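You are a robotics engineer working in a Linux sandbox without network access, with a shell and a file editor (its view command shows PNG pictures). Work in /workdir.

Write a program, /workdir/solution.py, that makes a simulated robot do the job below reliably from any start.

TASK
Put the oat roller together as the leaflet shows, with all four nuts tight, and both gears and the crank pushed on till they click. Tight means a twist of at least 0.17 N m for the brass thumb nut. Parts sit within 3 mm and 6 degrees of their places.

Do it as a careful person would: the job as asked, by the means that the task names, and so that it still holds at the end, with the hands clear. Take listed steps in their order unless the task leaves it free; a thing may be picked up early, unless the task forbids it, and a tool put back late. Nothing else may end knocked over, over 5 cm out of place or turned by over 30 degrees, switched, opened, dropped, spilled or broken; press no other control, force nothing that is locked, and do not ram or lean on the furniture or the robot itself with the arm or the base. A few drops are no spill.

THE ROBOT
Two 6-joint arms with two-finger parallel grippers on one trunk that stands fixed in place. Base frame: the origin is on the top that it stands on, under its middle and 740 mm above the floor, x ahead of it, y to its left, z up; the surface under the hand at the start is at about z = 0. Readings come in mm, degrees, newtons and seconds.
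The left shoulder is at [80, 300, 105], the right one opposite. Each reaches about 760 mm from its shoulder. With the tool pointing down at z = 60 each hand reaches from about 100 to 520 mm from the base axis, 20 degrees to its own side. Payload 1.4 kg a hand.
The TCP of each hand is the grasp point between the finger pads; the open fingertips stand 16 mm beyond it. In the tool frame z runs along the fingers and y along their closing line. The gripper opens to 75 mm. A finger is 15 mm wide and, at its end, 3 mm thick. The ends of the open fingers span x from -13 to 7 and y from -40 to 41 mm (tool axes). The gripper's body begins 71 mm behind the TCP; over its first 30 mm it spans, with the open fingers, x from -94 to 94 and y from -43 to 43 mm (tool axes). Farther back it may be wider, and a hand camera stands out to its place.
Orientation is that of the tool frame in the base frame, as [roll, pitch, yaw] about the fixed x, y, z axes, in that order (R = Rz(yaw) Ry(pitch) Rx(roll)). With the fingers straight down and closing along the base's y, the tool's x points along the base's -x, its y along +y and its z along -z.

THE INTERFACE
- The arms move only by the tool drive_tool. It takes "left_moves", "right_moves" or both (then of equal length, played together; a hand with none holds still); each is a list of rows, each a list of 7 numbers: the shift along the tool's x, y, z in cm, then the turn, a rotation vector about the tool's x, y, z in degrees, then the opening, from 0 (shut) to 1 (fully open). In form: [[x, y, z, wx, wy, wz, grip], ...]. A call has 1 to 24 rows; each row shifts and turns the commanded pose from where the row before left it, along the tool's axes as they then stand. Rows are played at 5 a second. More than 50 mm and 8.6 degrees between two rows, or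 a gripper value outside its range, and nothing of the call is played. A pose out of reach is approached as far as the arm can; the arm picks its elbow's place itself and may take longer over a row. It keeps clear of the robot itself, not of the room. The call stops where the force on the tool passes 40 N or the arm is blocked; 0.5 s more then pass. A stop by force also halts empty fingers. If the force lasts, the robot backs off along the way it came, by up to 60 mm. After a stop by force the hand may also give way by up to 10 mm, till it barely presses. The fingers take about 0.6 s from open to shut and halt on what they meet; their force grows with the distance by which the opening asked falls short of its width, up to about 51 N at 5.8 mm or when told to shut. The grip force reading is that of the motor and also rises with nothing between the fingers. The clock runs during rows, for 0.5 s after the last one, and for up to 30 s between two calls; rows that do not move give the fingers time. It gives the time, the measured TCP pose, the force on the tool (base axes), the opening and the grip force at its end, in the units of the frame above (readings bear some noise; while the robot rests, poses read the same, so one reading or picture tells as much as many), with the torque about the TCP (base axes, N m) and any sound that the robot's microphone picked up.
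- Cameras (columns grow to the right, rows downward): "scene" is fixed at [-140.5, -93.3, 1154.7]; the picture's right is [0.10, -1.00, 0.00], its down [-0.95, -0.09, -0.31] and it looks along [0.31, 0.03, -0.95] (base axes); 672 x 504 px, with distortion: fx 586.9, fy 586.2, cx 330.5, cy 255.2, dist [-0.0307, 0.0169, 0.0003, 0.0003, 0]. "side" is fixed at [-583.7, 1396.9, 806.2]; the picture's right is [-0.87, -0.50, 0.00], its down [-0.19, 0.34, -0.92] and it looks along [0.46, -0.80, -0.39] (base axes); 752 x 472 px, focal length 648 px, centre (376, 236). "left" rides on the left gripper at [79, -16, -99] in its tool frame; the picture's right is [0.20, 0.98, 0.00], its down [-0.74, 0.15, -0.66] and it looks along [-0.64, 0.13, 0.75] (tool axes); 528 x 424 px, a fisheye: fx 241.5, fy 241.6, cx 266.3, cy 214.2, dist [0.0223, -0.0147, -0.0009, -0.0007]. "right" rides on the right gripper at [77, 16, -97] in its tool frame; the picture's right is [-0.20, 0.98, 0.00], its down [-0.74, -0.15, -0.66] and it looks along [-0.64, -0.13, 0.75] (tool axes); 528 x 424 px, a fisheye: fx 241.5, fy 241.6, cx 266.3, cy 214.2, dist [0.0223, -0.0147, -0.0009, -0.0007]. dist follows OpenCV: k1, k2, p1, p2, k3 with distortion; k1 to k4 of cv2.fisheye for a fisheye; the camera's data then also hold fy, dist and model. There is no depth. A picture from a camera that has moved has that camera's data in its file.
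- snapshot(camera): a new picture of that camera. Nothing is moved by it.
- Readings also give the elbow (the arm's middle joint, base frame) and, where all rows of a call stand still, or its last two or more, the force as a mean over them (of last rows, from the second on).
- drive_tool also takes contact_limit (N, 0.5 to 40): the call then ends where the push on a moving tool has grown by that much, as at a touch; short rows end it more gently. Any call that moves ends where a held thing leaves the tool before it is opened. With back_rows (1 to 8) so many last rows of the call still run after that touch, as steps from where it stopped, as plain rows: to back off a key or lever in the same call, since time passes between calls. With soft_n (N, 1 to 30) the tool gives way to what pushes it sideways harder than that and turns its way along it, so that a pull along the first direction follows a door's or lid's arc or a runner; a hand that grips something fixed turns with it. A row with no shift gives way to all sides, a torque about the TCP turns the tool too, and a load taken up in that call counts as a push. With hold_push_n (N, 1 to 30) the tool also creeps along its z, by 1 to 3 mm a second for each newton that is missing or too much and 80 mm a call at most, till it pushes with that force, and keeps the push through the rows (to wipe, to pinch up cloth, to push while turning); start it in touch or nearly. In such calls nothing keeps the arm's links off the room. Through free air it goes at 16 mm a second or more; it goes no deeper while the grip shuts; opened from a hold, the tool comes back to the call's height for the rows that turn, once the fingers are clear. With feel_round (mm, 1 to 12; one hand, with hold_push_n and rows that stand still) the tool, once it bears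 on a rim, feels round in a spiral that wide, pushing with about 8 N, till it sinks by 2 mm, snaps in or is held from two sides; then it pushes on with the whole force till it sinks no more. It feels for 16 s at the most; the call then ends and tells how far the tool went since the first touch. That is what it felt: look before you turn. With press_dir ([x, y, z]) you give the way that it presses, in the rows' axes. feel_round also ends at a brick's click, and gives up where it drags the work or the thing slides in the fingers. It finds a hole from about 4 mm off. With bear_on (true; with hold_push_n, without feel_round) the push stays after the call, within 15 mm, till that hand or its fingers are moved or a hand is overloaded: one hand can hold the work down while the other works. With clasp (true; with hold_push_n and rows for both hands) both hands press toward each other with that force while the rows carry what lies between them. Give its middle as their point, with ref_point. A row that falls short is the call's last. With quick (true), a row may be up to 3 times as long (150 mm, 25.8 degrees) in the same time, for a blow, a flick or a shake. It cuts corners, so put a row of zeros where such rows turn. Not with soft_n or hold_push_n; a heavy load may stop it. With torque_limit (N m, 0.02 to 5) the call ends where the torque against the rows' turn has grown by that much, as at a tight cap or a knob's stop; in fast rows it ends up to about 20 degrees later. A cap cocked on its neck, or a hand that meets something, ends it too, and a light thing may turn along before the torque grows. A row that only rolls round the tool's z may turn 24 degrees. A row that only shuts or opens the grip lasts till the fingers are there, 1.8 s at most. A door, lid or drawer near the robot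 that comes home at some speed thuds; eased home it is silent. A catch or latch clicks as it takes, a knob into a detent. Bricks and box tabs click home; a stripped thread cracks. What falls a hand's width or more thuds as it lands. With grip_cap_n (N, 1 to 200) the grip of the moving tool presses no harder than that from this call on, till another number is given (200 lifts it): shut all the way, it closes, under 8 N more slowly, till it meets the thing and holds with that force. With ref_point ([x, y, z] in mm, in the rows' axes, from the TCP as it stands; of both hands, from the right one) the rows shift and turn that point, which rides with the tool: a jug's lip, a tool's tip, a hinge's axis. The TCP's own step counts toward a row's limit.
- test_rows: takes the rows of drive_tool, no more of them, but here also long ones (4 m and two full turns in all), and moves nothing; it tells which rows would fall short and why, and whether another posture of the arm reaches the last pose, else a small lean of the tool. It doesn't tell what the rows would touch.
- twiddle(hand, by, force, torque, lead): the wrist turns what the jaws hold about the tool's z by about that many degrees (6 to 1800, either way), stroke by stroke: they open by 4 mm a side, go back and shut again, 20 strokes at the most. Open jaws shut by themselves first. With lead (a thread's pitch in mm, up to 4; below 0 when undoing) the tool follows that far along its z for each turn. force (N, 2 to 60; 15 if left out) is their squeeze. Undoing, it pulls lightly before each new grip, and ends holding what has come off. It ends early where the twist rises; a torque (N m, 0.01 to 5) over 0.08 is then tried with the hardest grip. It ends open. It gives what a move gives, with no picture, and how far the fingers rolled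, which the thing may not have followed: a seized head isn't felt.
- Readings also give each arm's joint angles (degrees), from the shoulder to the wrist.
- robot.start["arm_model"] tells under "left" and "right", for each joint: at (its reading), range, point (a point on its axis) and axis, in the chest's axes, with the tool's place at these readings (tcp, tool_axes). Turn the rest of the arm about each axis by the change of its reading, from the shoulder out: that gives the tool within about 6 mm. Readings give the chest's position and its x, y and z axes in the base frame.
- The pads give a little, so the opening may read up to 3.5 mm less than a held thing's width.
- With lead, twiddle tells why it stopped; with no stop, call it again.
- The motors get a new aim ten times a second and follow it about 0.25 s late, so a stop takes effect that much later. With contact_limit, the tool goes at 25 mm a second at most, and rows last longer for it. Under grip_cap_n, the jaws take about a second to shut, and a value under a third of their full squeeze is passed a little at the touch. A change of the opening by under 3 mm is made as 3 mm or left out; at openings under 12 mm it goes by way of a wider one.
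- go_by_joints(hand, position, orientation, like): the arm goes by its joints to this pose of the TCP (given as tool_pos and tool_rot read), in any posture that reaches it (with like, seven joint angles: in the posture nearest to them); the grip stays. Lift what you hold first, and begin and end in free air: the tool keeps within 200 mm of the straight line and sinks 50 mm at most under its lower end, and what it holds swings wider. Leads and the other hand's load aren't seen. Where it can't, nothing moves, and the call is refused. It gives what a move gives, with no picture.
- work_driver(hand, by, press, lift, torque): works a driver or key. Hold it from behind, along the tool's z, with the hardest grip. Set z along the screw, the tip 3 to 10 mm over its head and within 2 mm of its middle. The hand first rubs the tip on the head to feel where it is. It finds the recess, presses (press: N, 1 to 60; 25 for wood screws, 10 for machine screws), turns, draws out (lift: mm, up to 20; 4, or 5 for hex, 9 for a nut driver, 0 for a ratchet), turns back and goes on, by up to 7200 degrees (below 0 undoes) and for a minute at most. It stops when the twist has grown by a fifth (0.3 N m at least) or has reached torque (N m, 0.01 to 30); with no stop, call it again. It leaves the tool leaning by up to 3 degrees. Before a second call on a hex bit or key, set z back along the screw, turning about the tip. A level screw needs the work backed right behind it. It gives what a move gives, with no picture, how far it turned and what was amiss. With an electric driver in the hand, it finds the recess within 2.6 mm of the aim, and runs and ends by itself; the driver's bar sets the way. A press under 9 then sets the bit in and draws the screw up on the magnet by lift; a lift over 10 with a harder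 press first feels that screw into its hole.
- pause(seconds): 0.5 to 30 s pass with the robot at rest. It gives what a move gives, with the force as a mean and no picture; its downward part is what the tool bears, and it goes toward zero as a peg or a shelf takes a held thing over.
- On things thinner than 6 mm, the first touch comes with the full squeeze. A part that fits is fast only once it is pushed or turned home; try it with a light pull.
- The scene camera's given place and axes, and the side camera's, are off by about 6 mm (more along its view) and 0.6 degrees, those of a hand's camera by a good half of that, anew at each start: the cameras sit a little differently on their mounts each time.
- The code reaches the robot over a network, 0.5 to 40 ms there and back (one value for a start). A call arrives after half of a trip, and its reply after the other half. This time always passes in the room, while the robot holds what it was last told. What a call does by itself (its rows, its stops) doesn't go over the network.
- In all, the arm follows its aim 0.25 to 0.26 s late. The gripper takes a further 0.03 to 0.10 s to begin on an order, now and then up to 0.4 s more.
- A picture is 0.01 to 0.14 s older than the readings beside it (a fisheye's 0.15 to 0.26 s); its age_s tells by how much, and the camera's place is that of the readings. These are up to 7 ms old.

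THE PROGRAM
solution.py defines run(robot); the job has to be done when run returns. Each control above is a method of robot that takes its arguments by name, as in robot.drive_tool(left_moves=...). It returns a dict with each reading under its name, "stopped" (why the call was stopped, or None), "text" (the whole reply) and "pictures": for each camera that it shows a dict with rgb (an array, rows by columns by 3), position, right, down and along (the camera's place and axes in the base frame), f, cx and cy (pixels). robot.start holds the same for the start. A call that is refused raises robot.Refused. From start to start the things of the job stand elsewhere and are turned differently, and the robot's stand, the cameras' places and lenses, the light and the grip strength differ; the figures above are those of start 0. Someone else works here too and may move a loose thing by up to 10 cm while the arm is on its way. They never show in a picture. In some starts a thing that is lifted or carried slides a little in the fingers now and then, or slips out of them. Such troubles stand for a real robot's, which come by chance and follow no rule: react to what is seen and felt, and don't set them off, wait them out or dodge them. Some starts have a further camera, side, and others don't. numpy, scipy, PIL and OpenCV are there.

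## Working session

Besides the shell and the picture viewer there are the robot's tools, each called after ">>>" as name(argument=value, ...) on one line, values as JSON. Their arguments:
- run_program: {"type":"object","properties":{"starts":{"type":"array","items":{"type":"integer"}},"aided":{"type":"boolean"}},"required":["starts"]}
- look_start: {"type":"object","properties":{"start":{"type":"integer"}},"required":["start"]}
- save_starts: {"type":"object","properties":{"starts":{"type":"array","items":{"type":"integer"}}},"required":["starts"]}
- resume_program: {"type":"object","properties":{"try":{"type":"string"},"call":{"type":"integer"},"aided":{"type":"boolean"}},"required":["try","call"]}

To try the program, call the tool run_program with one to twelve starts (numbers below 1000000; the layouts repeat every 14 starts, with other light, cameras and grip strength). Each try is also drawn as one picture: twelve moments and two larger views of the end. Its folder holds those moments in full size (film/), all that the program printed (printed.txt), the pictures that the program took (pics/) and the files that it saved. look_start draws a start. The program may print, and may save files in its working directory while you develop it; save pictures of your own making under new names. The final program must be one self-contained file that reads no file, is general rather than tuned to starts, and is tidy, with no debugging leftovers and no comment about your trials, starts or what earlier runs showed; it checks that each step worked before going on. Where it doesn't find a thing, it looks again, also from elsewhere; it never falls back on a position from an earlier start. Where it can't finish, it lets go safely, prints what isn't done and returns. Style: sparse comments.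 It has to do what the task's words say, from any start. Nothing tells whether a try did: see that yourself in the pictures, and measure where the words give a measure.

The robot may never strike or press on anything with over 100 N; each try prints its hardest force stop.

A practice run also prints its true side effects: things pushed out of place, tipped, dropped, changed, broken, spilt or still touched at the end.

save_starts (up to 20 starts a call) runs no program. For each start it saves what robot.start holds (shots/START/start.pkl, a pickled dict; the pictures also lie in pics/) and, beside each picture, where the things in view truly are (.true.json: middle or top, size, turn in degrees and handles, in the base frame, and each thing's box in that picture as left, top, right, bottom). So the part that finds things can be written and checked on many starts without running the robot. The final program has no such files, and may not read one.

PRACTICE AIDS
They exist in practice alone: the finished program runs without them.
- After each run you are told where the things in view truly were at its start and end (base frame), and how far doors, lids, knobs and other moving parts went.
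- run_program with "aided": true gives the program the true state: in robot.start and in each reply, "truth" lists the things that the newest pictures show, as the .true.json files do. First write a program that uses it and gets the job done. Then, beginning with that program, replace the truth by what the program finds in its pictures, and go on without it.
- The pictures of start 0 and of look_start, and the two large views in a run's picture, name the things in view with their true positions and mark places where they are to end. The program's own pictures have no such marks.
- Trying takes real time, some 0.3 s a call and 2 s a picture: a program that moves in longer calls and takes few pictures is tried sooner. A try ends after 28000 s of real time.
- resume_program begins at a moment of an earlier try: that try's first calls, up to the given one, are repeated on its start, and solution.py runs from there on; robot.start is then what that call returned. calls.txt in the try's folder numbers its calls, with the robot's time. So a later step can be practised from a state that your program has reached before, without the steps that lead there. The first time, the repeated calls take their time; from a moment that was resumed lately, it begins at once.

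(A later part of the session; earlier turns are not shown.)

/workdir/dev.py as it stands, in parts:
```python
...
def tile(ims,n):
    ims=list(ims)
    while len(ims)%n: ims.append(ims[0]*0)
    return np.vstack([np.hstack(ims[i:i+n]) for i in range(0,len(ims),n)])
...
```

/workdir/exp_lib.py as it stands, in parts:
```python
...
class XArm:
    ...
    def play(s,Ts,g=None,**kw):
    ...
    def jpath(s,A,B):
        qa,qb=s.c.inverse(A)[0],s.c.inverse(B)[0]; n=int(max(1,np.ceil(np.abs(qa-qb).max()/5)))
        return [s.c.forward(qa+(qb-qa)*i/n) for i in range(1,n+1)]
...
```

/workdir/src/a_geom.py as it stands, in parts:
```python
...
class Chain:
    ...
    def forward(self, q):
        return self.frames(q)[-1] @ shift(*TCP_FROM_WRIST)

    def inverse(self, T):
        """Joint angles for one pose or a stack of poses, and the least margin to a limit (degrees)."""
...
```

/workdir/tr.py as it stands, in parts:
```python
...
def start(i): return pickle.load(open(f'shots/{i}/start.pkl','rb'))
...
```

```bash
cd /workdir; cat src/e_world.py; cat dev.py tr.py truthpose.py
```

```text
# ---------------------------------------------------------------- what is known: one Kalman filter for arms, cameras and things

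def spread(turn_deg, shift_mm):
    return np.r_[np.radians(np.broadcast_to(turn_deg, 3)), np.broadcast_to(shift_mm, 3)].astype(float)


class Thing:
    """A rigid thing; rel is its pose on its parent (a hand, another thing, or the table if None)."""

    def __init__(self, world, kind, rel):
        self.kind, self.shape = kind, shape_of(kind)
        self.at = world.add(np.ones(6))
        self.rel, self.parent = rel, None
        self.fitted = self.lost = False
        self.match = None

    @property
    def pose(self):
        return self.rel if self.parent is None else self.parent.pose @ self.rel

    @property
    def middle(self):
        return apply(self.pose, self.shape.middle)

    def jacobian(self, size):
        J = np.zeros((6, size)) if self.parent is None else adjoint(inv(self.rel)) @ self.parent.jacobian(size)
        J[:, self.at] += np.eye(6)
        return J

    def save(self):
        return self.rel

    def correct(self, saved, dx):
        self.rel = nudge(saved, dx[self.at])


class Track:
    """The edges of one shape that a picture should show."""

    def __init__(self, view, thing, Z, blockers):
        self.view, self.thing, self.shape = view, thing, thing.shape
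        eye = inv(Z)[:3, 3]
        P = self.shape.edges(eye)
        Pc = apply(Z, P)
        shown = np.flatnonzero(view.inside(Pc, view.lens.project(Pc)))
        for shape, B, swell in [(self.shape, Z, -0.25)] + blockers:
            if len(shown):
                I = inv(B)
                shown = shown[~shape.hides(I[:3, 3], apply(I, Pc[shown]), swell)]
        self.shown = shown
        self.slop = np.zeros(6)
        if len(shown):
            self.lay(Z)

    def lay(self, Z):
        self.Z = Z
        self.P = self.shape.edges(inv(Z)[:3, 3])[self.shown]
        self.uv, self.n, g, length = self.view.trace(apply(Z, self.P), self.shape.along[self.shown] @ Z[:3, :3].T)
        g = g @ Z[:3, :3]
        self.J = np.c_[np.cross(self.P, g), g]
        self.share = np.minimum(length * self.shape.step / 3, 1)

    def measure(self, Z, reach):
        self.lay(Z)
        self.offset, self.strength = self.view.peaks(self.uv, self.n, reach)

    def normal_equations(self, change, blur):
        offset, w = associate(self.offset, self.strength, self.J @ change, blur)
        self.hit = w * (np.abs(offset - self.J @ change) < 1.0)
        w = w * self.share / (0.3 + 0.4 * blur * blur)
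        return self.J.T @ (self.J * w[:, None]), self.J.T @ (w * offset)

    @property
    def quality(self):
        return float(np.minimum(self.hit * 1.6, 1) @ self.share / self.share.sum())

    def slide(self, limit, rng):
        """A sample of the edge points: pixels, doubled normal angles, and how the pixels move with the pose."""
        i = rng.permutation(len(self.P))[:limit]
        J = np.stack([self.view.lens.project(apply(nudge(self.Z, e), self.P[i])) - self.uv[i] for e in np.eye(6) * 1e-3], -1)
        n = self.n[i]
        return self.uv[i], np.c_[n[:, 0] ** 2 - n[:, 1] ** 2, 2 * n[:, 0] * n[:, 1]] * self.share[i, None], J * 1e3


class FingerTrack(Track):
    """The outline of the dark fingers against whatever lies behind them."""

    def __init__(self, view, hand, Z):
        self.view, self.thing, self.shape = view, hand, finger_shape(round(hand.opening, 1))
        self.shown, self.slop = np.arange(len(self.shape.point)), np.zeros(6)
        self.lay(Z)
        eye, d = inv(Z)[:3, 3], unit(self.J[:, 3:])
        a, b = (self.shape.hides(eye, eye + (self.P + k * d - eye) * 3, 0) for k in (0.7, -0.7))
        self.shown = np.flatnonzero((a != b) & (self.uv[:, 1] < 270))
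        self.outward = np.where(a, -1, 1)[self.shown, None, None]
        self.lay(Z)

    def measure(self, Z, reach):
        super().measure(Z, reach)
        n, grey = self.n[:, None], self.view.soft.mean(2)
        inner, outer = (lookup(grey, self.uv[:, None] + self.offset[..., None] * n + k * self.outward * n) for k in (-2, 2))
        self.strength = self.strength * (outer > 1.3 * inner)


def root(S):
    values, vectors = np.linalg.eigh(S)
    return vectors * np.sqrt(np.maximum(values, 0))


def search(view, uv, angle, J, rng, count=3000):
    """The best few of the unit-normal draws g that move the edge pixels uv by J g."""
    def score(G, blur):
        field = lookup(view.field(blur), uv + np.einsum('nij,mj->mni', J, G, optimize=True))
        return np.einsum('mni,ni->m', field, angle) / np.abs(angle).sum() - 0.003 * np.sum(G * G, 1)

    metric = np.einsum('nij,nik->jk', J, J) / len(J)
    G = rng.normal(size=(count, J.shape[2])) * 1.3
    G = G[np.argsort(-score(G, 2.5))[:200]]
    found = []
    while len(G) and len(found) < 5:
        g = G[0]
        G = G[np.einsum('mj,jk,mk->m', G - g, metric, G - g) > 9]
        for size, blur in ((2.0, 2.5), (1.2, 1.2), (0.8, 1.2), (0.5, 1.2)):
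            tries = g + rng.normal(size=(150, len(g))) @ root(inv(metric / size ** 2 + 4 * np.eye(len(g)))).T
            tries[0] = g
            scores = score(tries, blur)
            g = tries[scores.argmax()]
        found.append((scores.max(), g))
    return max(found, key=lambda f: f[0])[1]


class World:
    MODEL_ERROR = spread(0.12, 0.15)

    def __init__(self):
        self.P = np.zeros((0, 0))
        self.things, self.hands, self.eyes = [], [], []
        self.rng = np.random.default_rng(1)

    def add(self, sd):
        start = len(self.P)
        self.P = block_diag(self.P, np.diag(np.square(sd)))
        return slice(start, len(self.P))

    def of(self, *kinds):
        return [t for t in self.things if t.kind in kinds]

    def put(self, thing, rel, parent, sd, axes=None):
        """Sets a thing's pose anew; sd is along the axes of the pose `axes` (given in the thing's frame)."""
        thing.rel, thing.parent, thing.lost = rel, parent, False
        self.P[thing.at, :] = self.P[:, thing.at] = 0
        self.loosen(thing, sd, axes)

    def loosen(self, thing, sd, axes=None):
        A = np.eye(6) if axes is None else adjoint(axes)
        self.P[thing.at, thing.at] += A @ np.diag(np.square(sd)) @ A.T

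    def put_on_table(self, thing, T, mm, deg):
        deg = 0.01 if thing.kind in ROUND and abs(T[2, 2]) > 0.9 else deg
        self.put(thing, T, None, spread((0.05, 0.05, deg), (mm, mm, 0.08)), pose(T[:3, :3].T, thing.shape.middle))

    def blockers(self, eye, skip):
        I = inv(eye.camera)
        out = [(t.shape, I @ t.pose, 0.6) for t in self.things if t is not skip and not t.lost]
        return out + [(hand_shape(round(h.opening)), I @ h.pose, 0.5 if h is eye else 12) for h in self.hands]

    def tracks(self, view, eye, things):
        I = inv(eye.camera)
        out = []
        for t in things:
            if not t.lost and t.kind != 'leaflet' and np.linalg.norm(apply(I, t.middle)) < eye.sight:
                track = Track(view, t, I @ t.pose, self.blockers(eye, t))
                if len(track.shown) > 10 and track.share.sum() > 8:
                    out.append(track)
        return out

    def linearise(self, eye, tracks):
        size, I = len(self.P), inv(eye.camera)
        Jc = eye.camera_jacobian(size)
        Zs = [I @ t.thing.pose for t in tracks]
        return Zs, np.vstack([t.thing.jacobian(size) - adjoint(inv(Z)) @ Jc for t, Z in zip(tracks, Zs)])

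    def solve(self, eye, tracks, state, schedule):
        """Iterated update; state holds the saved estimate and the correction so far."""
        saved, dx = state
        R = block_diag(*[adjoint(shift(*t.shape.middle)) @ np.diag(self.MODEL_ERROR ** 2)
                         @ adjoint(shift(*t.shape.middle)).T for t in tracks])
        for reach, blur in schedule:
            Zs, A = self.linearise(eye, tracks)
            S = A @ self.P @ A.T + R
            for t, Z in zip(tracks, Zs):
                t.measure(nudge(Z, t.slop), reach)
            y = y0 = A @ dx + np.concatenate([t.slop for t in tracks])
            for _ in range(3):
                H, b = zip(*[t.normal_equations(d, blur) for t, d in zip(tracks, (y - y0).reshape(-1, 6))])
                H = block_diag(*H)
                gain = inv(np.eye(len(S)) + H @ S)
                u = gain @ (np.concatenate(b) + H @ y0)
                y = S @ u
            dx[:] = self.P @ A.T @ u
            for t, slop in zip(tracks, (R @ u).reshape(-1, 6)):
                t.slop = slop
            self.correct(saved, dx)
        B = self.P @ A.T
        return B @ gain @ H @ B.T

    def correct(self, saved, dx):
        for item, value in saved:
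            item.correct(value, dx)

    def seek(self, view, eye, tracks, state, P):
        """A coarse search over what the covariance P leaves open; True if that was more than a pixel or two."""
        A = self.linearise(eye, tracks)[1]
        parts = [t.slide(max(25, 300 // len(tracks)), self.rng) for t in tracks]
        L = root(P)
        J = np.concatenate([p[2] @ a for p, a in zip(parts, np.split(A @ L, len(tracks)))])
        _, sizes, ways = np.linalg.svd(J.reshape(-1, len(L)) / np.sqrt(len(J)), full_matrices=False)
        if sizes[0] < 1.3:
            return False
        ways = ways[:6].T
        g = search(view, np.vstack([p[0] for p in parts]), np.vstack([p[1] for p in parts]), J @ ways, self.rng)
        state[1][:] += L @ ways @ g
        self.correct(*state)
        return True

    def observe(self, eye, view, things=None, fingers=False):
        """Updates everything from one picture; each thing's match says how well it showed (None: not in view)."""
        things = self.things if things is None else things
        state = [(x, x.save()) for x in self.things + self.eyes], np.zeros(len(self.P))
        own = np.zeros(len(self.P), bool)
        for t in self.things:
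            t.match, own[t.at] = None, True
        tracks = self.tracks(view, eye, things)
        fixed = [t for t in tracks if t.thing.parent is not eye]
        if fixed:
            P = self.P - self.P[:, own] @ np.linalg.solve(self.P[np.ix_(own, own)] + 1e-10 * np.eye(own.sum()), self.P[own])
            if self.seek(view, eye, fixed, state, P if eye.settled else self.P):
                tracks = self.tracks(view, eye, things)
        sought = False
        for t in tracks:
            at, P = t.thing.at, np.zeros_like(self.P)
            P[at, at] = self.P[at, at]
            if eye.settled or t.thing.parent is eye:
                sought |= self.seek(view, eye, [t], state, P)
        if sought:
            tracks = self.tracks(view, eye, things)
        extra = [FingerTrack(view, eye, inv(eye.camera) @ eye.pose)] if fingers else []
        if not tracks + extra:
            return []
        wide = [(12, 6), (9, 4), (7, 3)] if not eye.settled else []
        self.solve(eye, tracks + extra, state, wide + [(5, 2), (4, 1.3), (3, 0.9)])
        for t in tracks:
            t.thing.match = t.quality
        good = [t for t in tracks if t.quality > 0.38] + [t for t in extra if t.quality > 0.5]
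        if good:
            self.P -= self.solve(eye, good, state, [(3, 0.9), (3, 0.7)])
            self.P = (self.P + self.P.T) / 2
        else:
            self.correct(state[0], 0 * state[1])
        return tracks + extra


class FixedEye:
    sight, settled = 3000.0, False

    def __init__(self, world, pic):
        self.camera = camera_pose(pic)
        self.at = world.add(spread(0.6, (5, 5, 12)))
        world.eyes.append(self)

    def camera_jacobian(self, size):
        J = np.zeros((6, size))
        J[:, self.at] = np.eye(6)
        return J

    def save(self):
        return self.camera

    def correct(self, saved, dx):
        self.camera = nudge(saved, dx[self.at])


class ArmModel:
    """Where an arm truly is for given readings: the errors of its mount, its joints and its camera."""
    CAMERA, STAND, ZERO, SAG, GAIN, PLAY = (slice(6 * i, 6 * i + 6) for i in range(6))
    PLAY_SD = np.array([0.05, 0.05, 0.05, 0.1, 0.1, 0.1])
    MID = np.array([0, 10, 100, 60, 90, 0])
    MASSES = ((1, (0, 0, 132), 12), (2, (-50, 0, 120), 10), (3, (-40, 0, 50), 4.5), (4, (0, 0, 30), 4), (5, (14, 0, 71), 6))
    sight = 520.0

    def __init__(self, world, side):
        self.world, self.side, self.chain = world, side, Chain(side)
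        self.mount = camera_mount(self.chain.sign)
        self.error = np.zeros(36)
        self.at = world.add(np.r_[spread(0.3, (2, 2, 5)), spread((0.8, 0.8, 0.01), (8, 8, 4)), 1, 1, 1, 3, 3, 3,
                                  0, 0.08, 0.08, 0.5, 0.7, 0.7, np.full(6, 0.3), self.PLAY_SD])
        self.q = self.seen_at = self.MID
        self.opening, self.load, self.looks = 75.0, 0.0, 0
        world.hands.append(self)
        world.eyes.append(self)

    @property
    def settled(self):
        return self.looks > 1

    def torques(self, q):
        F, sign = self.chain.frames(q), self.chain.sign
        masses = [(k, apply(F[k], p), w) for k, p, w in self.MASSES + ((5, TCP_FROM_WRIST, self.load),)]
        axes = (sign * F[0][..., :3, 2], F[1][..., :3, 1], F[2][..., :3, 1], F[3][..., :3, 1],
                sign * F[4][..., :3, 0], sign * F[5][..., :3, 2])
        out = []
        for j, a in enumerate(axes):
            m = sum(w * (p - F[j][..., :3, 3]) for k, p, w in masses if k >= j) / 1000
            out.append(m[..., 0] * a[..., 1] - m[..., 1] * a[..., 0])
        return np.stack(out, -1)

    def stand(self, e):
        foot = shift(*self.chain.foot[:2])
        return nudge(foot, e[self.STAND]) @ inv(foot)

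    def joint_error(self, q, e, torques):
        return e[self.ZERO] + e[self.SAG] * torques + e[self.GAIN] * (q - self.MID) / 100 + e[self.PLAY]

    def links(self, q):
        F = self.chain.frames(q + self.joint_error(q, self.error, self.torques(q)))
        return [self.stand(self.error) @ f for f in F]

    def tool_at(self, q):
        return self.links(q)[-1] @ shift(*TCP_FROM_WRIST)

    def joints_for(self, T, exact=True):
        """The readings at which the tool is truly at T, and their least margin to a limit."""
        true, margin = self.chain.inverse(inv(self.stand(self.error)) @ T)
        q = true - self.joint_error(true, self.error, 0)
        q = true - self.joint_error(q, self.error, self.torques(q) if exact else np.array([0, 6, 5, 0.3, 0, 0]))
        inner = np.minimum(q - Q_LOW, Q_HIGH - q).min(-1)
        return q, np.where(true[..., 2] < STRAIGHT + 0.01, margin, np.minimum(inner, np.minimum(q[..., 2], true[..., 2]) - STRAIGHT - 8))

    @property
    def pose(self):
        key = self.q.tobytes() + self.error.tobytes() + bytes([int(10 * self.load)])
        if self.__dict__.get('key') != key:
            self.key, self.tool, self.slopes = key, self.tool_at(self.q), None
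        return self.tool

    @property
    def camera(self):
        return self.pose @ nudge(self.mount, self.error[self.CAMERA])

    def jacobian(self, size):
        I = inv(self.pose)
        if self.slopes is None:
            torques = self.torques(self.q)
            true, stand = self.q + self.joint_error(self.q, self.error, torques), self.stand(self.error)
            D = I @ stand @ self.chain.forward(true + 1e-3 * np.eye(6))
            J = np.stack([D[:, 2, 1], D[:, 0, 2], D[:, 1, 0], *D[:, :3, 3].T]) * 1e3
            foot = adjoint(I @ stand @ shift(*self.chain.foot[:2]))
            self.slopes = np.hstack([np.zeros((6, 6)), foot, J, J * torques, J * (self.q - self.MID) / 100, J])
        out = np.zeros((6, size))
        out[:, self.at] = self.slopes
        return out

    def camera_jacobian(self, size):
        J = adjoint(inv(self.camera) @ self.pose) @ self.jacobian(size)
        J[:, self.at.start:self.at.start + 6] += np.eye(6)
        return J

    def forget_play(self, keep):
        at, P = slice(self.at.stop - 6, self.at.stop), self.world.P
        self.error[self.PLAY] *= keep
        P[at, :] *= keep
        P[:, at] *= keep
        P[at, at] += np.diag(self.PLAY_SD ** 2 * (1 - keep * keep))

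    def save(self):
        return self.error.copy()

    def correct(self, saved, dx):
        self.error = saved + dx[self.at]
import glob,pickle,time,json,sys
for f in sorted(glob.glob('/workdir/src/*.py')): exec(compile(open(f).read(),f,'exec'))
from tr import *
np.set_printoptions(suppress=True,linewidth=200,precision=2)
exec(open('/workdir/truthpose.py').read())
def T_of(o,s): return pose(Rotation.from_euler('xyz',o[s+'_tool_rot'],degrees=True).as_matrix(),o[s+'_tool_pos'])
def tile(ims,n):
    ims=list(ims)
    while len(ims)%n: ims.append(ims[0]*0)
    return np.vstack([np.hstack(ims[i:i+n]) for i in range(0,len(ims),n)])
def gam(im,g=0.7): return (255*(im/255.)**g).astype(np.uint8)
import json,glob,pickle,numpy as np
def truth(i):
    T={}
    for f in glob.glob(f'shots/{i}/pics/*.true.json'):
        for t in json.load(open(f))['things']:
            T[(t['name'],tuple(t['centre']))]=t
    return sorted(T.values(),key=lambda t:t['name'])
def start(i): return pickle.load(open(f'shots/{i}/start.pkl','rb'))
if __name__=='__main__':
    ab={'oat roller base':'BASE','side frame':'fr','bearing bar':'bar','fluted roller':'flu','black roller':'blk','oat hopper':'hop','hopper lid':'lid','flake box':'box','brass gear':'bg','white gear':'wg','roller crank':'crk','brass thumb nut':'nut'}
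    for i in range(14):
        s=start(i)
        print(i,list(s['pictures']),'cam',s['pictures']['scene']['position'],round(s['pictures']['scene']['f']),s['pictures']['scene']['rgb'].shape[:2],s['pictures']['left']['rgb'].shape[:2],round(s['pictures']['left']['f']),s['pictures']['left'].get('model'))
        print('   ',' '.join(f"{ab.get(t['name'],t['name'])}({t['centre'][0]:.0f},{t['centre'][1]:.0f},{t['yaw']:.0f})" for t in truth(i)))
KIND={'oat roller base':'base','side frame':'frame','bearing bar':'bar','fluted roller':'fluted roller','black roller':'black roller','oat hopper':'hopper','hopper lid':'lid','flake box':'box','brass gear':'brass gear','white gear':'white gear','roller crank':'crank','brass thumb nut':'nut'}
def true_pose(t):
    k=KIND[t['name']]; x,y,z=t['centre']; a=t['yaw']
    if k=='frame': return shift(x,y,0)@rz(a)@shift(-7)
    if k=='box': return shift(x,y,0)@rz(a)@shift(0,10.5)
    if k=='fluted roller': return shift(x,y,25.5)@rz(a+90)@shift(-14)
    if k=='black roller': return shift(x,y,25.5)@rz(a+90)@shift(-7)
    if k=='crank': return shift(x,y,11)@rz(a-90)@rx(90)@shift(-30.5,0,27.5)
    return shift(x,y,0)@rz(a)
def true_world(tr):
    W=[(KIND[t['name']],true_pose(t)) for t in tr if t['name'] in KIND]; d=dict(W)
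    if 'fluted roller' in d and 'black roller' in d:
        c=(d['fluted roller'][:3,3]+d['black roller'][:3,3])/2; W.append(('cradle',pose(d['fluted roller'][:3,:3],[c[0],c[1],0])))
    return W
```

```bash
cd /workdir; python3 tr.py; cat exp_lib.py e.py mkx.sh t1.py vw.py; ls runs/*; ls v | head -50
```

```text
0 ['scene', 'right', 'left', 'side'] cam [-140.5  -93.3 1154.7] 587 (504, 672) (424, 528) 242 fisheye
    bar(394,218,-4) bar(230,408,-134) blk(333,-292,-169) bg(190,-245,75) nut(343,98,111) nut(253,102,91) nut(256,324,29) box(473,33,-166) flu(275,-310,-169) lid(290,-485,-42) hop(429,-135,166) BASE(205,-101,3) crk(127,-444,2) fr(300,202,-70) fr(124,23,73) wg(477,-321,146)
1 ['scene', 'right', 'left', 'side'] cam [ 228.7  394.8 1161.3] 489 (504, 672) (424, 528) 242 fisheye
    bar(589,205,48) bar(304,498,7) blk(157,27,131) bg(51,91,-161) nut(585,423,36) nut(681,239,-45) nut(387,394,23) box(454,33,172) flu(112,68,131) lid(215,-257,-114) hop(334,-85,122) BASE(343,227,-125) crk(51,-141,-37) fr(523,149,-133) fr(653,359,-40) wg(-56,-104,1)
2 ['scene', 'right', 'left', 'side'] cam [  64.1   18.3 1216.7] 489 (504, 672) (424, 528) 242 fisheye
    bar(491,61,-33) bar(190,-7,-65) blk(334,-545,172) bg(54,-605,-77) nut(300,-186,-15) nut(330,-20,141) nut(157,86,179) box(448,-84,50) flu(274,-544,172) lid(464,-728,178) hop(528,-543,63) BASE(230,-333,-63) crk(206,-777,5) fr(411,-301,164) fr(162,-134,101) wg(103,-523,-141)
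3 ['scene', 'right', 'left', 'side'] cam [  54.4  -37.5 1219.8] 474 (504, 672) (424, 528) 242 fisheye
    bar(456,66,79) bar(298,-109,-16) blk(311,-542,168) bg(102,-506,124) nut(330,28,180) nut(151,-253,-53) nut(337,144,-15) box(440,-118,157) flu(251,-536,168) lid(600,-564,-8) hop(421,-506,13) BASE(371,-335,164) crk(338,-805,-13) fr(186,-350,126) fr(130,-116,-37) wg(424,-619,-175)
4 ['scene', 'right', 'left', 'side'] cam [-112.8 -118.2 1123.4] 484 (504, 672) (424, 528) 242 fisheye
    bar(287,168,-1) bar(337,17,-103) blk(293,-386,-180) bg(249,-666,-7) nut(201,253,-12) nut(540,17,107) nut(312,274,-173) box(463,-86,-94) flu(233,-394,-180) lid(502,-442,65) hop(517,-214,57) BASE(277,-183,179) crk(170,-580,-16) fr(112,-100,9) fr(475,261,5) wg(368,-297,129)
5 ['scene', 'right', 'left', 'side'] cam [ 111.3   37.4 1155.4] 469 (504, 672) (424, 528) 242 fisheye
    bar(193,460,100) bar(375,371,146) blk(329,-235,-146) bg(95,-161,26) nut(254,171,-136) nut(129,36,114) nut(518,418,-179) box(328,190,-1) flu(283,-274,-146) lid(477,-357,-170) hop(513,-103,162) BASE(322,-45,-84) crk(173,-416,16) fr(128,-88,-92) fr(495,232,-171) wg(309,-497,122)
6 ['scene', 'right', 'left', 'side'] cam [ 320.3 -619.1 1263.4] 487 (504, 672) (424, 528) 242 fisheye
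    bar(50,-97,106) bar(281,-95,38) blk(509,-501,-152) bg(557,-342,120) nut(130,-52,90) nut(287,-238,-80) nut(231,122,95) box(370,47,-168) flu(459,-535,-152) lid(815,-265,-179) hop(466,-270,-63) BASE(347,-382,145) crk(642,-552,40) fr(396,-151,142) fr(134,136,122) wg(695,-644,-35)
7 ['scene', 'right', 'left', 'side'] cam [-812.8 -169.4  941.7] 623 (504, 672) (424, 528) 242 fisheye
    bar(345,214,-18) bar(-65,127,33) blk(573,-262,-112) bg(456,-215,-83) nut(114,-108,134) nut(235,-122,141) nut(323,-55,141) box(449,107,-144) flu(557,-321,-112) lid(693,-438,-46) hop(424,-101,121) BASE(703,-115,42) crk(573,-528,38) fr(320,-213,-88) fr(148,1,-143) wg(357,-358,-174)
8 ['scene', 'right', 'left', 'side'] cam [  50.8 -410.  1217.7] 514 (504, 672) (424, 528) 242 fisheye
    bar(163,77,-17) bar(92,-44,-20) blk(459,-504,-155) bg(776,-459,-163) nut(189,-164,86) nut(53,60,52) nut(303,-122,143) box(292,-3,162) flu(408,-536,-155) lid(664,-296,-108) hop(543,-381,-31) BASE(239,-421,168) crk(693,-569,33) fr(372,-182,-29) fr(149,-104,-29) wg(721,-414,162)
9 ['scene', 'right', 'left', 'side'] cam [ 330.7 -287.4 1211.5] 534 (504, 672) (424, 528) 242 fisheye
    bar(111,118,112) bar(-33,142,92) blk(501,-357,-102) bg(399,-307,88) nut(348,155,108) nut(261,263,36) nut(348,57,-180) box(470,-24,129) flu(496,-417,-102) lid(696,-259,-120) hop(586,-119,56) BASE(326,-174,47) crk(720,-446,10) fr(182,-135,143) fr(152,21,99) wg(511,-211,2)
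10 ['scene', 'right', 'left', 'side'] cam [  51.7 -395.5 1489.4] 631 (504, 672) (424, 528) 242 fisheye
    bar(347,-368,-92) bar(328,71,-56) blk(625,-342,-114) bg(501,-407,44) nut(227,-47,-180) nut(477,42,-54) nut(302,-296,174) box(395,-34,43) flu(607,-400,-114) lid(824,-309,-35) hop(566,-74,-57) BASE(481,-222,-42) crk(676,-565,46) fr(162,-246,44) fr(169,202,89) wg(377,-534,-149)
11 ['scene', 'right', 'left', 'side'] cam [ 407.9 -283.5 1256.9] 530 (504, 672) (424, 528) 242 fisheye
    bar(139,52,-107) bar(298,-128,-89) blk(482,-542,-162) bg(532,-408,120) nut(19,120,-29) nut(399,-20,-35) nut(292,122,-176) box(453,-271,108) flu(427,-568,-162) lid(764,-534,108) hop(694,-324,-145) BASE(288,-434,-157) crk(552,-639,34) fr(160,-213,-40) fr(97,-120,-113) wg(701,-676,-70)
12 ['scene', 'right', 'left', 'side'] cam [ -66.3 -379.7 1482.7] 658 (504, 672) (424, 528) 242 fisheye
    bar(-34,127,62) bar(315,139,18) blk(502,-352,-106) bg(789,-500,-153) nut(129,226,-2) nut(170,116,-143) nut(421,26,-109) box(501,-120,25) flu(493,-412,-106) lid(767,-161,-80) hop(295,-383,-138) BASE(338,-169,-45) crk(619,-583,52) fr(171,-228,-54) fr(223,-15,-97) wg(772,-384,108)
13 ['scene', 'right', 'left', 'side'] cam [ 528.9  -91.1 1215. ] 551 (504, 672) (424, 528) 242 fisheye
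    bar(269,-317,-127) bar(89,105,144) blk(477,-269,-118) bg(555,-212,144) nut(166,-163,-11) nut(188,325,95) nut(189,65,16) box(389,45,142) flu(455,-325,-118) lid(742,-273,1) hop(684,-110,40) BASE(498,-59,46) crk(760,-437,54) fr(263,-83,-118) fr(119,-17,-48) wg(323,-260,-14)
import pickle
LOG=open('log.txt','w')
def log(*a): print(*a,file=LOG,flush=True)
def T_of(o,s): return pose(Rotation.from_euler('xyz',o[s+'_tool_rot'],degrees=True).as_matrix(),o[s+'_tool_pos'])
SHOTS=[]
class XArm:
    def __init__(s,robot,side):
        s.r=robot; s.side=side; s.o=robot.start; s.c=Chain(side); s.cmd=T_of(s.o,side); s.g=s.o[side+'_opening']/75
    @property
    def T(s): return T_of(s.o,s.side)
    def play(s,Ts,g=None,**kw):
        g=s.g if g is None else g; rows=[]; A=s.cmd
        for B in Ts:
            d,a=gap(A,B); n=int(max(1,np.ceil(d/45),np.ceil(a/8))); P=A
            for i in range(1,n+1):
                Q=blend(A,B,i/n); D=inv(P)@Q; P=Q
                rows.append([float(x) for x in (*D[:3,3]/10,*np.degrees(log_rot(D[:3,:3])),g)])
            A=B
        for k in range(0,len(rows),24):
            s.o=o=s.r.drive_tool(**{s.side+'_moves':rows[k:k+24]},**kw)
            odd=[l for l in o['text'].split('\n') if not l.startswith(('left_','right_','chest','clock')) and 'joints allow' not in l]
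            if o['stopped'] or any('reach' in l for l in odd): A=s.T; break
        s.cmd=A; s.g=g; E=s.T
        log(s.side,'t',o['clock'],'cmd',np.round(A[:3,3],1),'err',np.round(E[:3,3]-A[:3,3],1),np.round(np.degrees(log_rot(E[:3,:3]@A[:3,:3].T)),1),'F',o[s.side+'_force'],'M',o[s.side+'_wrist_torque'],'g',o[s.side+'_opening'],o[s.side+'_finger_force'],o['stopped'],odd)
        return o
    def jpath(s,A,B):
        qa,qb=s.c.inverse(A)[0],s.c.inverse(B)[0]; n=int(max(1,np.ceil(np.abs(qa-qb).max()/5)))
        return [s.c.forward(qa+(qb-qa)*i/n) for i in range(1,n+1)]
    def high(s,T,z=230):
        for t in range(0,90,3):
            w=T[:3,3]-s.c.foot; a=np.degrees(np.arctan2(w[1],w[0]))
            H=rz(a)@ry(-t)@rz(-a)@pose(T[:3,:3]); H[:3,3]=T[:3,3]; H[2,3]=max(z,T[2,3])
            if s.c.inverse(H)[1]>3: return H
        return T
    def hop(s,B,z=200,**kw):
        Ha,Hb=s.high(s.cmd,z),s.high(B,z)
        return s.play(s.jpath(s.cmd,Ha)+s.jpath(Ha,Hb)+s.jpath(Hb,B)+[B],**kw)
    def snap(s,tag,cam=None):
        cam=cam or s.side
        r=s.r.snapshot(camera=cam); p=r['pictures'][cam]
        SHOTS.append(dict(tag=tag,cam=cam,pic=p,o={k:v for k,v in s.o.items() if k not in('text','pictures','truth')},truth=r.get('truth')))
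        return p
def save(): pickle.dump(SHOTS,open('shots.pkl','wb'))
def run(robot):
    L,R=XArm(robot,'left'),XArm(robot,'right')
    # right gripper horizontal, seen by the left camera
    TL=shift(330,130,330)@rz(-60)@ry(-70)@DOWN
    L.hop(TL,z=260)
    for k,(az,roll) in enumerate([(0,0),(0,90),(0,-90),(50,0),(50,90),(50,-110)]):
        T=shift(470,-70,300)@rz(35+az*.6)@ry(-80)@rz(roll)@DOWN
        log(R.c.inverse(T))
        R.hop(T,z=260); R.play([T]); R.snap('grip','left'); 
        SHOTS[-1]['oL']=SHOTS[-1]['o']
        if k<3: R.snap('grip','scene'); R.snap('grip','side')
    L.hop(L.c.forward([-40,10,70,60,90,0]),z=230)
    for A,P in ((R,(560,-480,60)),(L,(400,520,50))):
        w=np.array(P)-A.c.foot; a=np.degrees(np.arctan2(w[1],w[0]))
        T=shift(*P)@rz(a)@ry(-25)@DOWN
        A.hop(T)
        for g in (1,.75,.5,.25,0,.5,1):
            A.play([T]*4,g); A.snap('open')
    L.hop(L.c.forward([-40,10,70,60,90,0]),z=230)
    P=np.array([247,-142,100.]); T=shift(*P)@rz(40)@DOWN
    R.hop(moved(T,[0,0,50])); R.snap('stud')
    R.play([T,T]); R.snap('stud'); R.play([T]*4,0); R.snap('stud')
    d=T[:3,1]
    for k in range(1,8):
        R.play([moved(T,-d*4*k)]*3); 
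    log([t for t in robot.snapshot(camera='scene')['truth'] if 'base' in t['name']])
    T=R.cmd
    for k in range(1,10):
        R.play([moved(T,[0,0,4*k])]*3); 
    R.snap('lift'); R.snap('lift','side')
    log([t for t in robot.snapshot(camera='scene')['truth'] if 'base' in t['name']])
    R.play([T]*3,0,); R.play([T]*4,1); R.play([moved(T,[0,0,55])])
    save()
cat src/a_geom.py exp_lib.py e.py > solution.py
exec(open('dev.py').read())
S=pickle.load(open('runs/003_start0/shots.pkl','rb'))
tr={ (t['name'],tuple(t['centre'])):t for x in S for t in x['truth']}
W=World(); arms={s:ArmModel(W,s) for s in('left','right')}; rng=np.random.default_rng(0); TW=true_world(list(tr.values()))
for k,T in TW:
    t=Thing(W,k,T); W.things.append(t); W.put_on_table(t,moved(T,np.r_[rng.normal(size=2)*1.5,0]),2,2)
for s in arms: arms[s].q=arms[s].chain.inverse(T_of(start(0),s))[0]
print(np.array([twist_of(inv(T_of(x['o'],x['cam']))@camera_pose(x['pic']))[3:] for x in S[:26]]).std(0))
for i in list(range(15,26))+list(range(10,15))+list(range(41,47))+list(range(26,41))+list(range(47,60)):
    s=S[i]; a=arms[s['cam']]; a.q=a.chain.inverse(T_of(s['o'],a.side))[0]; a.forget_play(0); C=a.camera; t0=time.time()
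    tk=W.observe(a,View(s['pic']),fingers=True); a.looks+=1
    print(i,s['tag'],'%.1fs'%(time.time()-t0),np.round(gap(C,a.camera),1),' '.join(f"{getattr(t.thing,'kind','F')[:3]}{t.quality*100:.0f}" for t in tk))
for a in arms.values(): print(a.error.reshape(6,6)*np.array([[57.3]*3+[1]*3]*2+[[1]*6]*4))
print([np.round(gap(t.pose,T),1).tolist() for t,(k,T) in zip(W.things,TW)])
exec(open('src/a_geom.py').read())
import pickle
from scipy.optimize import least_squares
def rect(pic,Pc,fov=50,size=440,up=None):
    "pinhole view centred on the camera-frame point Pc"
    L=Lens(pic); z=unit(Pc); u=np.array([0,1.,0]) if up is None else up
    x=unit(np.cross(-u,z)); y=np.cross(z,x); f=size/2/np.tan(np.radians(fov/2))
    g=(np.mgrid[:size,:size]-size/2)/f
    m=L.project(z+g[1][...,None]*x+g[0][...,None]*y).astype(np.float32)
    return cv2.remap(pic['rgb'][...,::-1].copy(),m[...,0],m[...,1],cv2.INTER_CUBIC)
def tile(ims,n):
    ims=list(ims)
    while len(ims)%n: ims.append(ims[0]*0)
    return np.vstack([np.hstack(ims[i:i+n]) for i in range(0,len(ims),n)])
def gam(im,g=0.7): return (255*(im/255.)**g).astype(np.uint8)
runs/002_start0:
calls.txt
film
film.png
pics
printed.txt
solution.py

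runs/003_start0:
calls.txt
film
film.png
log.txt
pics
printed.txt
shots.pkl
solution.py

runs/004_start0:
calls.txt
film
film.png
log.txt
pics
printed.txt
shots.pkl
solution.py
a.png
b.png
c.png
d.png
e.png
l0.png
l1.png
l2.png
left.png
right.png
sc0.png
sc1.png
sc2.png
sc3.png
```

View /workdir/start0/pics/000_scene.png

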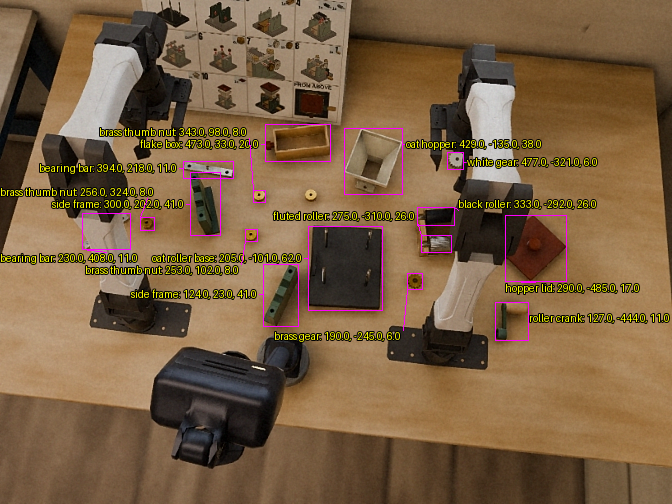

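View /workdir/start0/pics/000_side.png

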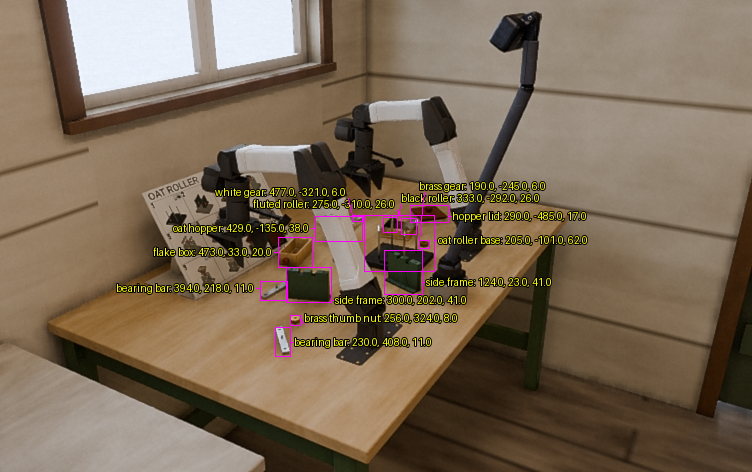

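```bash
cd /workdir; cat > t2.py <<'E'
exec(open('dev.py').read())
ims=[start(i)['pictures']['scene']['rgb'][...,2::-1].copy() for i in range(14)]
for i,im in enumerate(ims): cv2.putText(im,str(i),(10,30),0,1,(0,0,255),2)
cv2.imwrite('v/sc0.png',tile(ims[1:7],3)); cv2.imwrite('v/sc1.png',tile(ims[7:13],3))
E
python3 t2.py; python3 - <<'E'
import pickle
S=pickle.load(open('/workdir/runs/003_start0/shots.pkl','rb'))
print([(i,s['tag'],s['cam']) for i,s in enumerate(S)])
E
```

```text
[(0, 'leaf0_57', 'left'), (1, 'leaf0_160', 'left'), (2, 'leaf1_368', 'left'), (3, 'leaf1_265', 'left'), (4, 'leaf1_160', 'left'), (5, 'leaf1_57', 'left'), (6, 'leaf2_57', 'left'), (7, 'leaf2_160', 'left'), (8, 'leaf2_265', 'left'), (9, 'leaf2_368', 'left'), (10, 'bar', 'left'), (11, 'bar', 'left'), (12, 'bar', 'left'), (13, 'bar', 'left'), (14, 'bar', 'left'), (15, 'frame', 'left'), (16, 'frame', 'left'), (17, 'frame', 'left'), (18, 'frame', 'left'), (19, 'frame', 'left'), (20, 'frame', 'left'), (21, 'nut', 'left'), (22, 'nut', 'left'), (23, 'nut', 'left'), (24, 'box', 'left'), (25, 'box', 'left'), (26, 'hopper', 'right'), (27, 'hopper', 'right'), (28, 'hopper', 'right'), (29, 'hopper', 'right'), (30, 'hopper', 'right'), (31, 'hopper', 'right'), (32, 'wgear', 'right'), (33, 'wgear', 'right'), (34, 'wgear', 'right'), (35, 'rollers', 'right'), (36, 'rollers', 'right'), (37, 'rollers', 'right'), (38, 'rollers', 'right'), (39, 'rollers', 'right'), (40, 'rollers', 'right'), (41, 'base', 'right'), (42, 'base', 'right'), (43, 'base', 'right'), (44, 'base', 'right'), (45, 'base', 'right'), (46, 'base', 'right'), (47, 'lid', 'right'), (48, 'lid', 'right'), (49, 'lid', 'right'), (50, 'lid', 'right'), (51, 'crank', 'right'), (52, 'crank', 'right'), (53, 'crank', 'right'), (54, 'crank', 'right'), (55, 'crank',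 'right'), (56, 'crank', 'right'), (57, 'bgear', 'right'), (58, 'bgear', 'right'), (59, 'bgear', 'right')]
```

View /workdir/v/sc0.png

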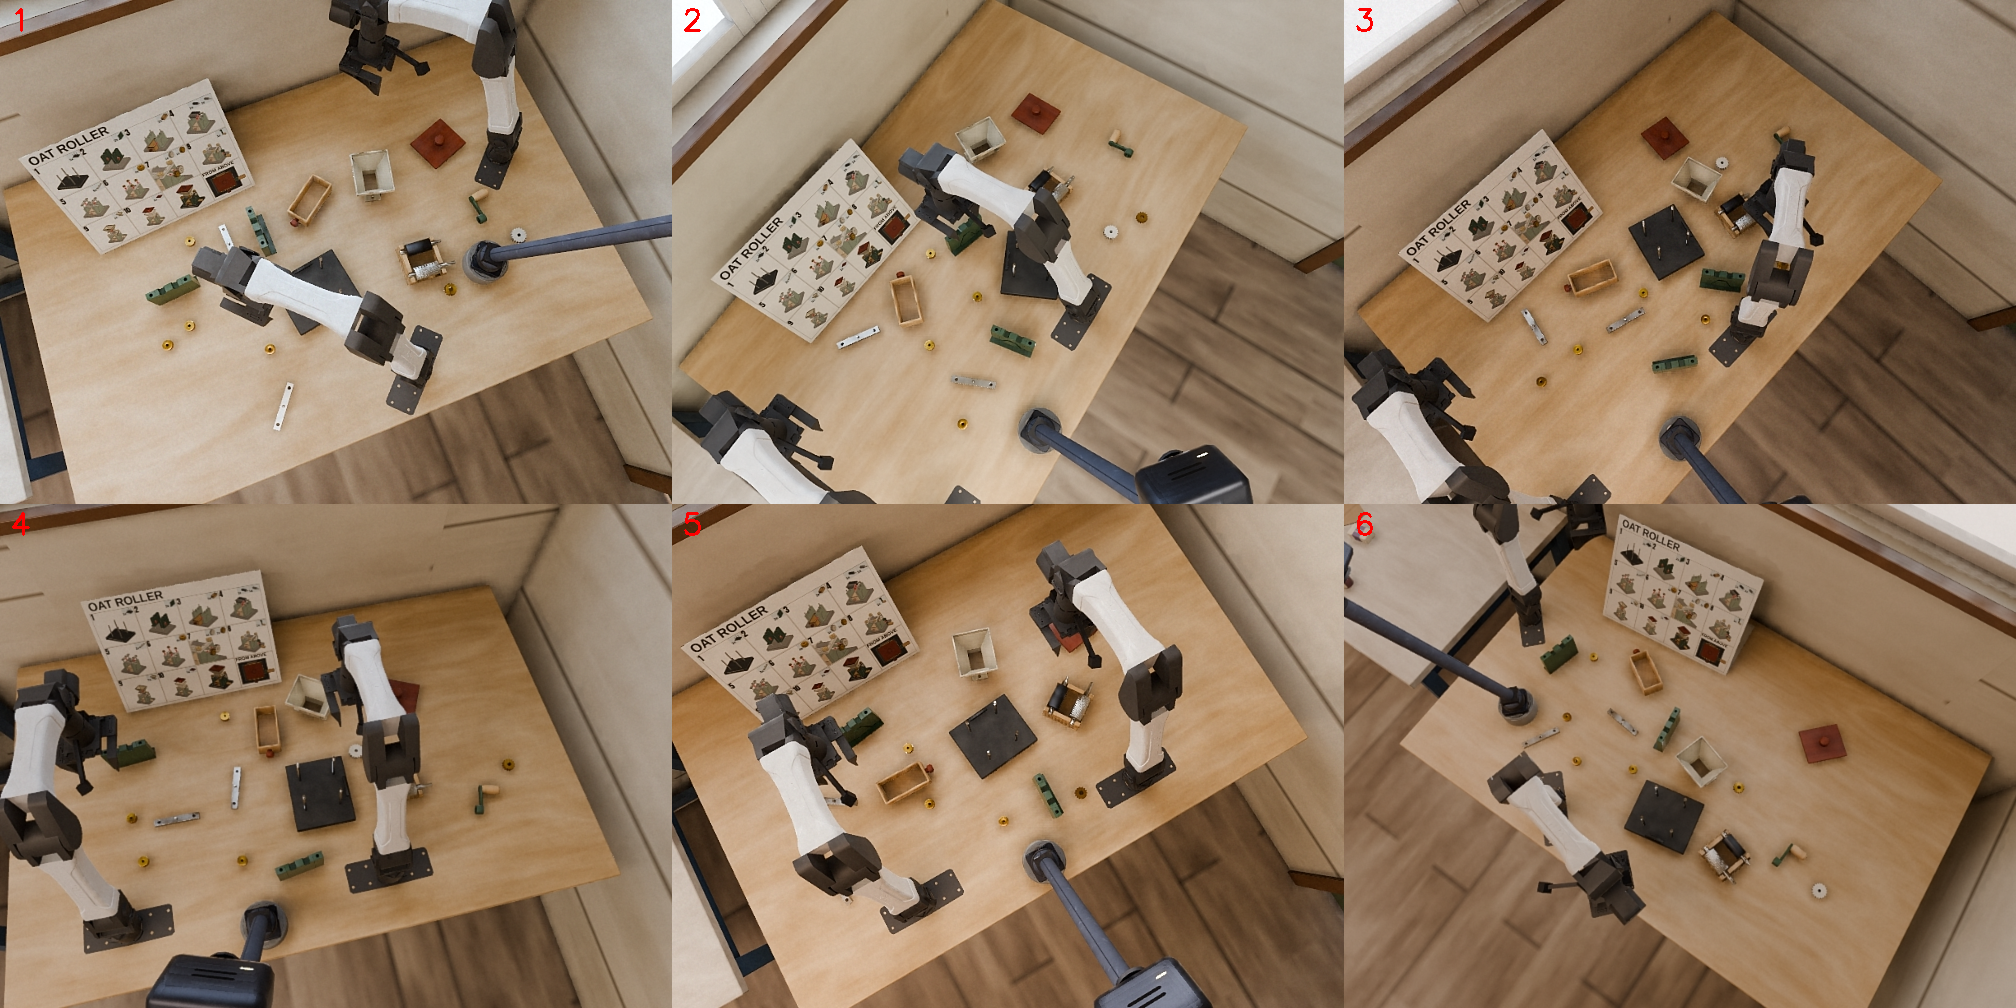

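View /workdir/v/sc1.png

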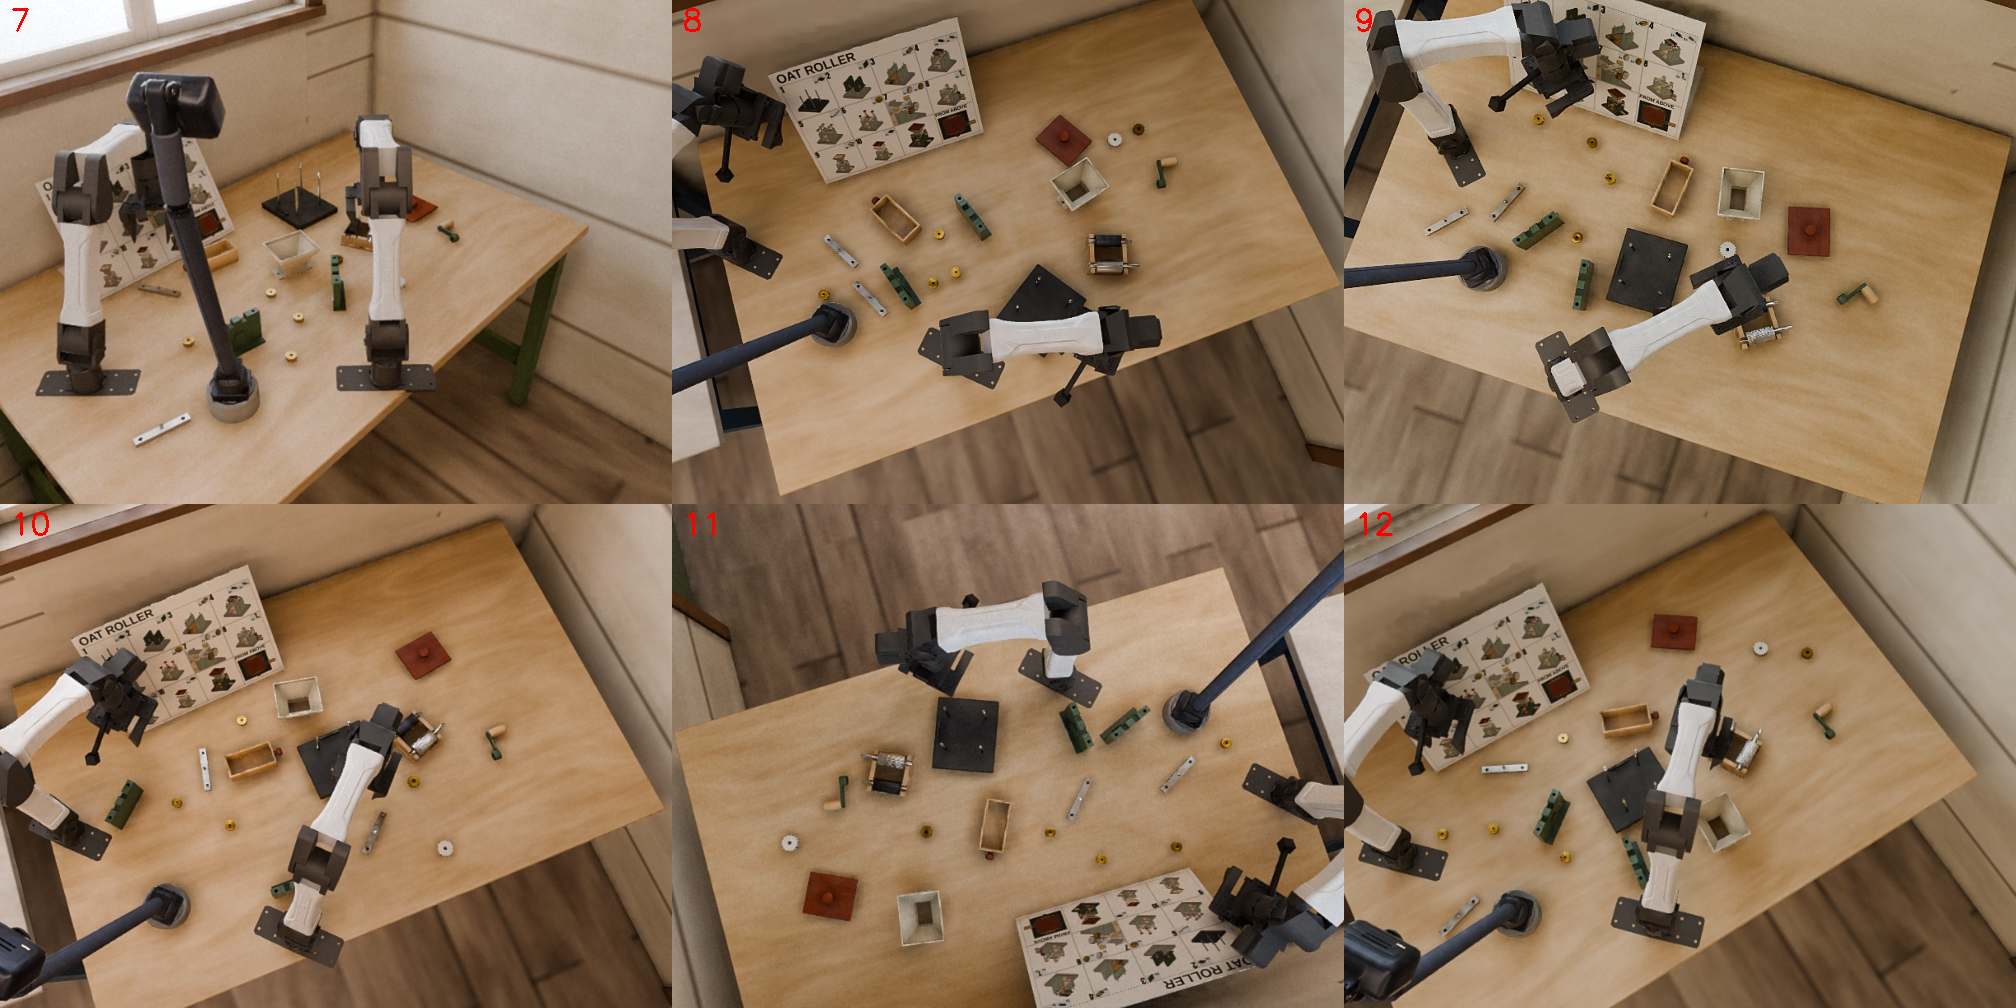

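```bash
cd /workdir; cat > e.py <<'E'
def run(robot):
    R=XArm(robot,'right'); L=XArm(robot,'left'); D=[]
    def step(A,q,tag,n=1):
        o=A.play([A.c.forward(q)]*n)
        D.append((tag,A.side,np.array(q,float),A.c.inverse(A.T)[0],np.array(o[A.side+'_joint angles']),np.array(o[A.side+'_force']),np.array(o[A.side+'_wrist_torque']),o['clock']))
    for A,q0 in ((R,np.array([10,10,85,60,90,0.])),(L,np.array([-10,-5,95,55,70,40.]))):
        A.play(A.jpath(A.cmd,A.c.forward(q0)))
        d=np.array([.15,.15,.15,.3,.3,.3])
        for k in list(range(0,10))+list(range(10,-10,-1))+list(range(-10,1)):
            step(A,q0+k*d,'stair')
        for k in (20,0,-20,0,6,0,-6,0):
            step(A,q0+k*d,'jump'); step(A,q0+k*d,'still',3)
        for k in (20,0,-20,0):
            qq=D[-1][2]
            A.play([A.c.forward(qq+(q0+k*d-qq)*i/8) for i in range(1,8)]); step(A,q0+k*d,'slow')
    pickle.dump(D,open('fr.pkl','wb'))
    print(R.o['text'])
E
sh mkx.sh
```

```text
(no output)
```

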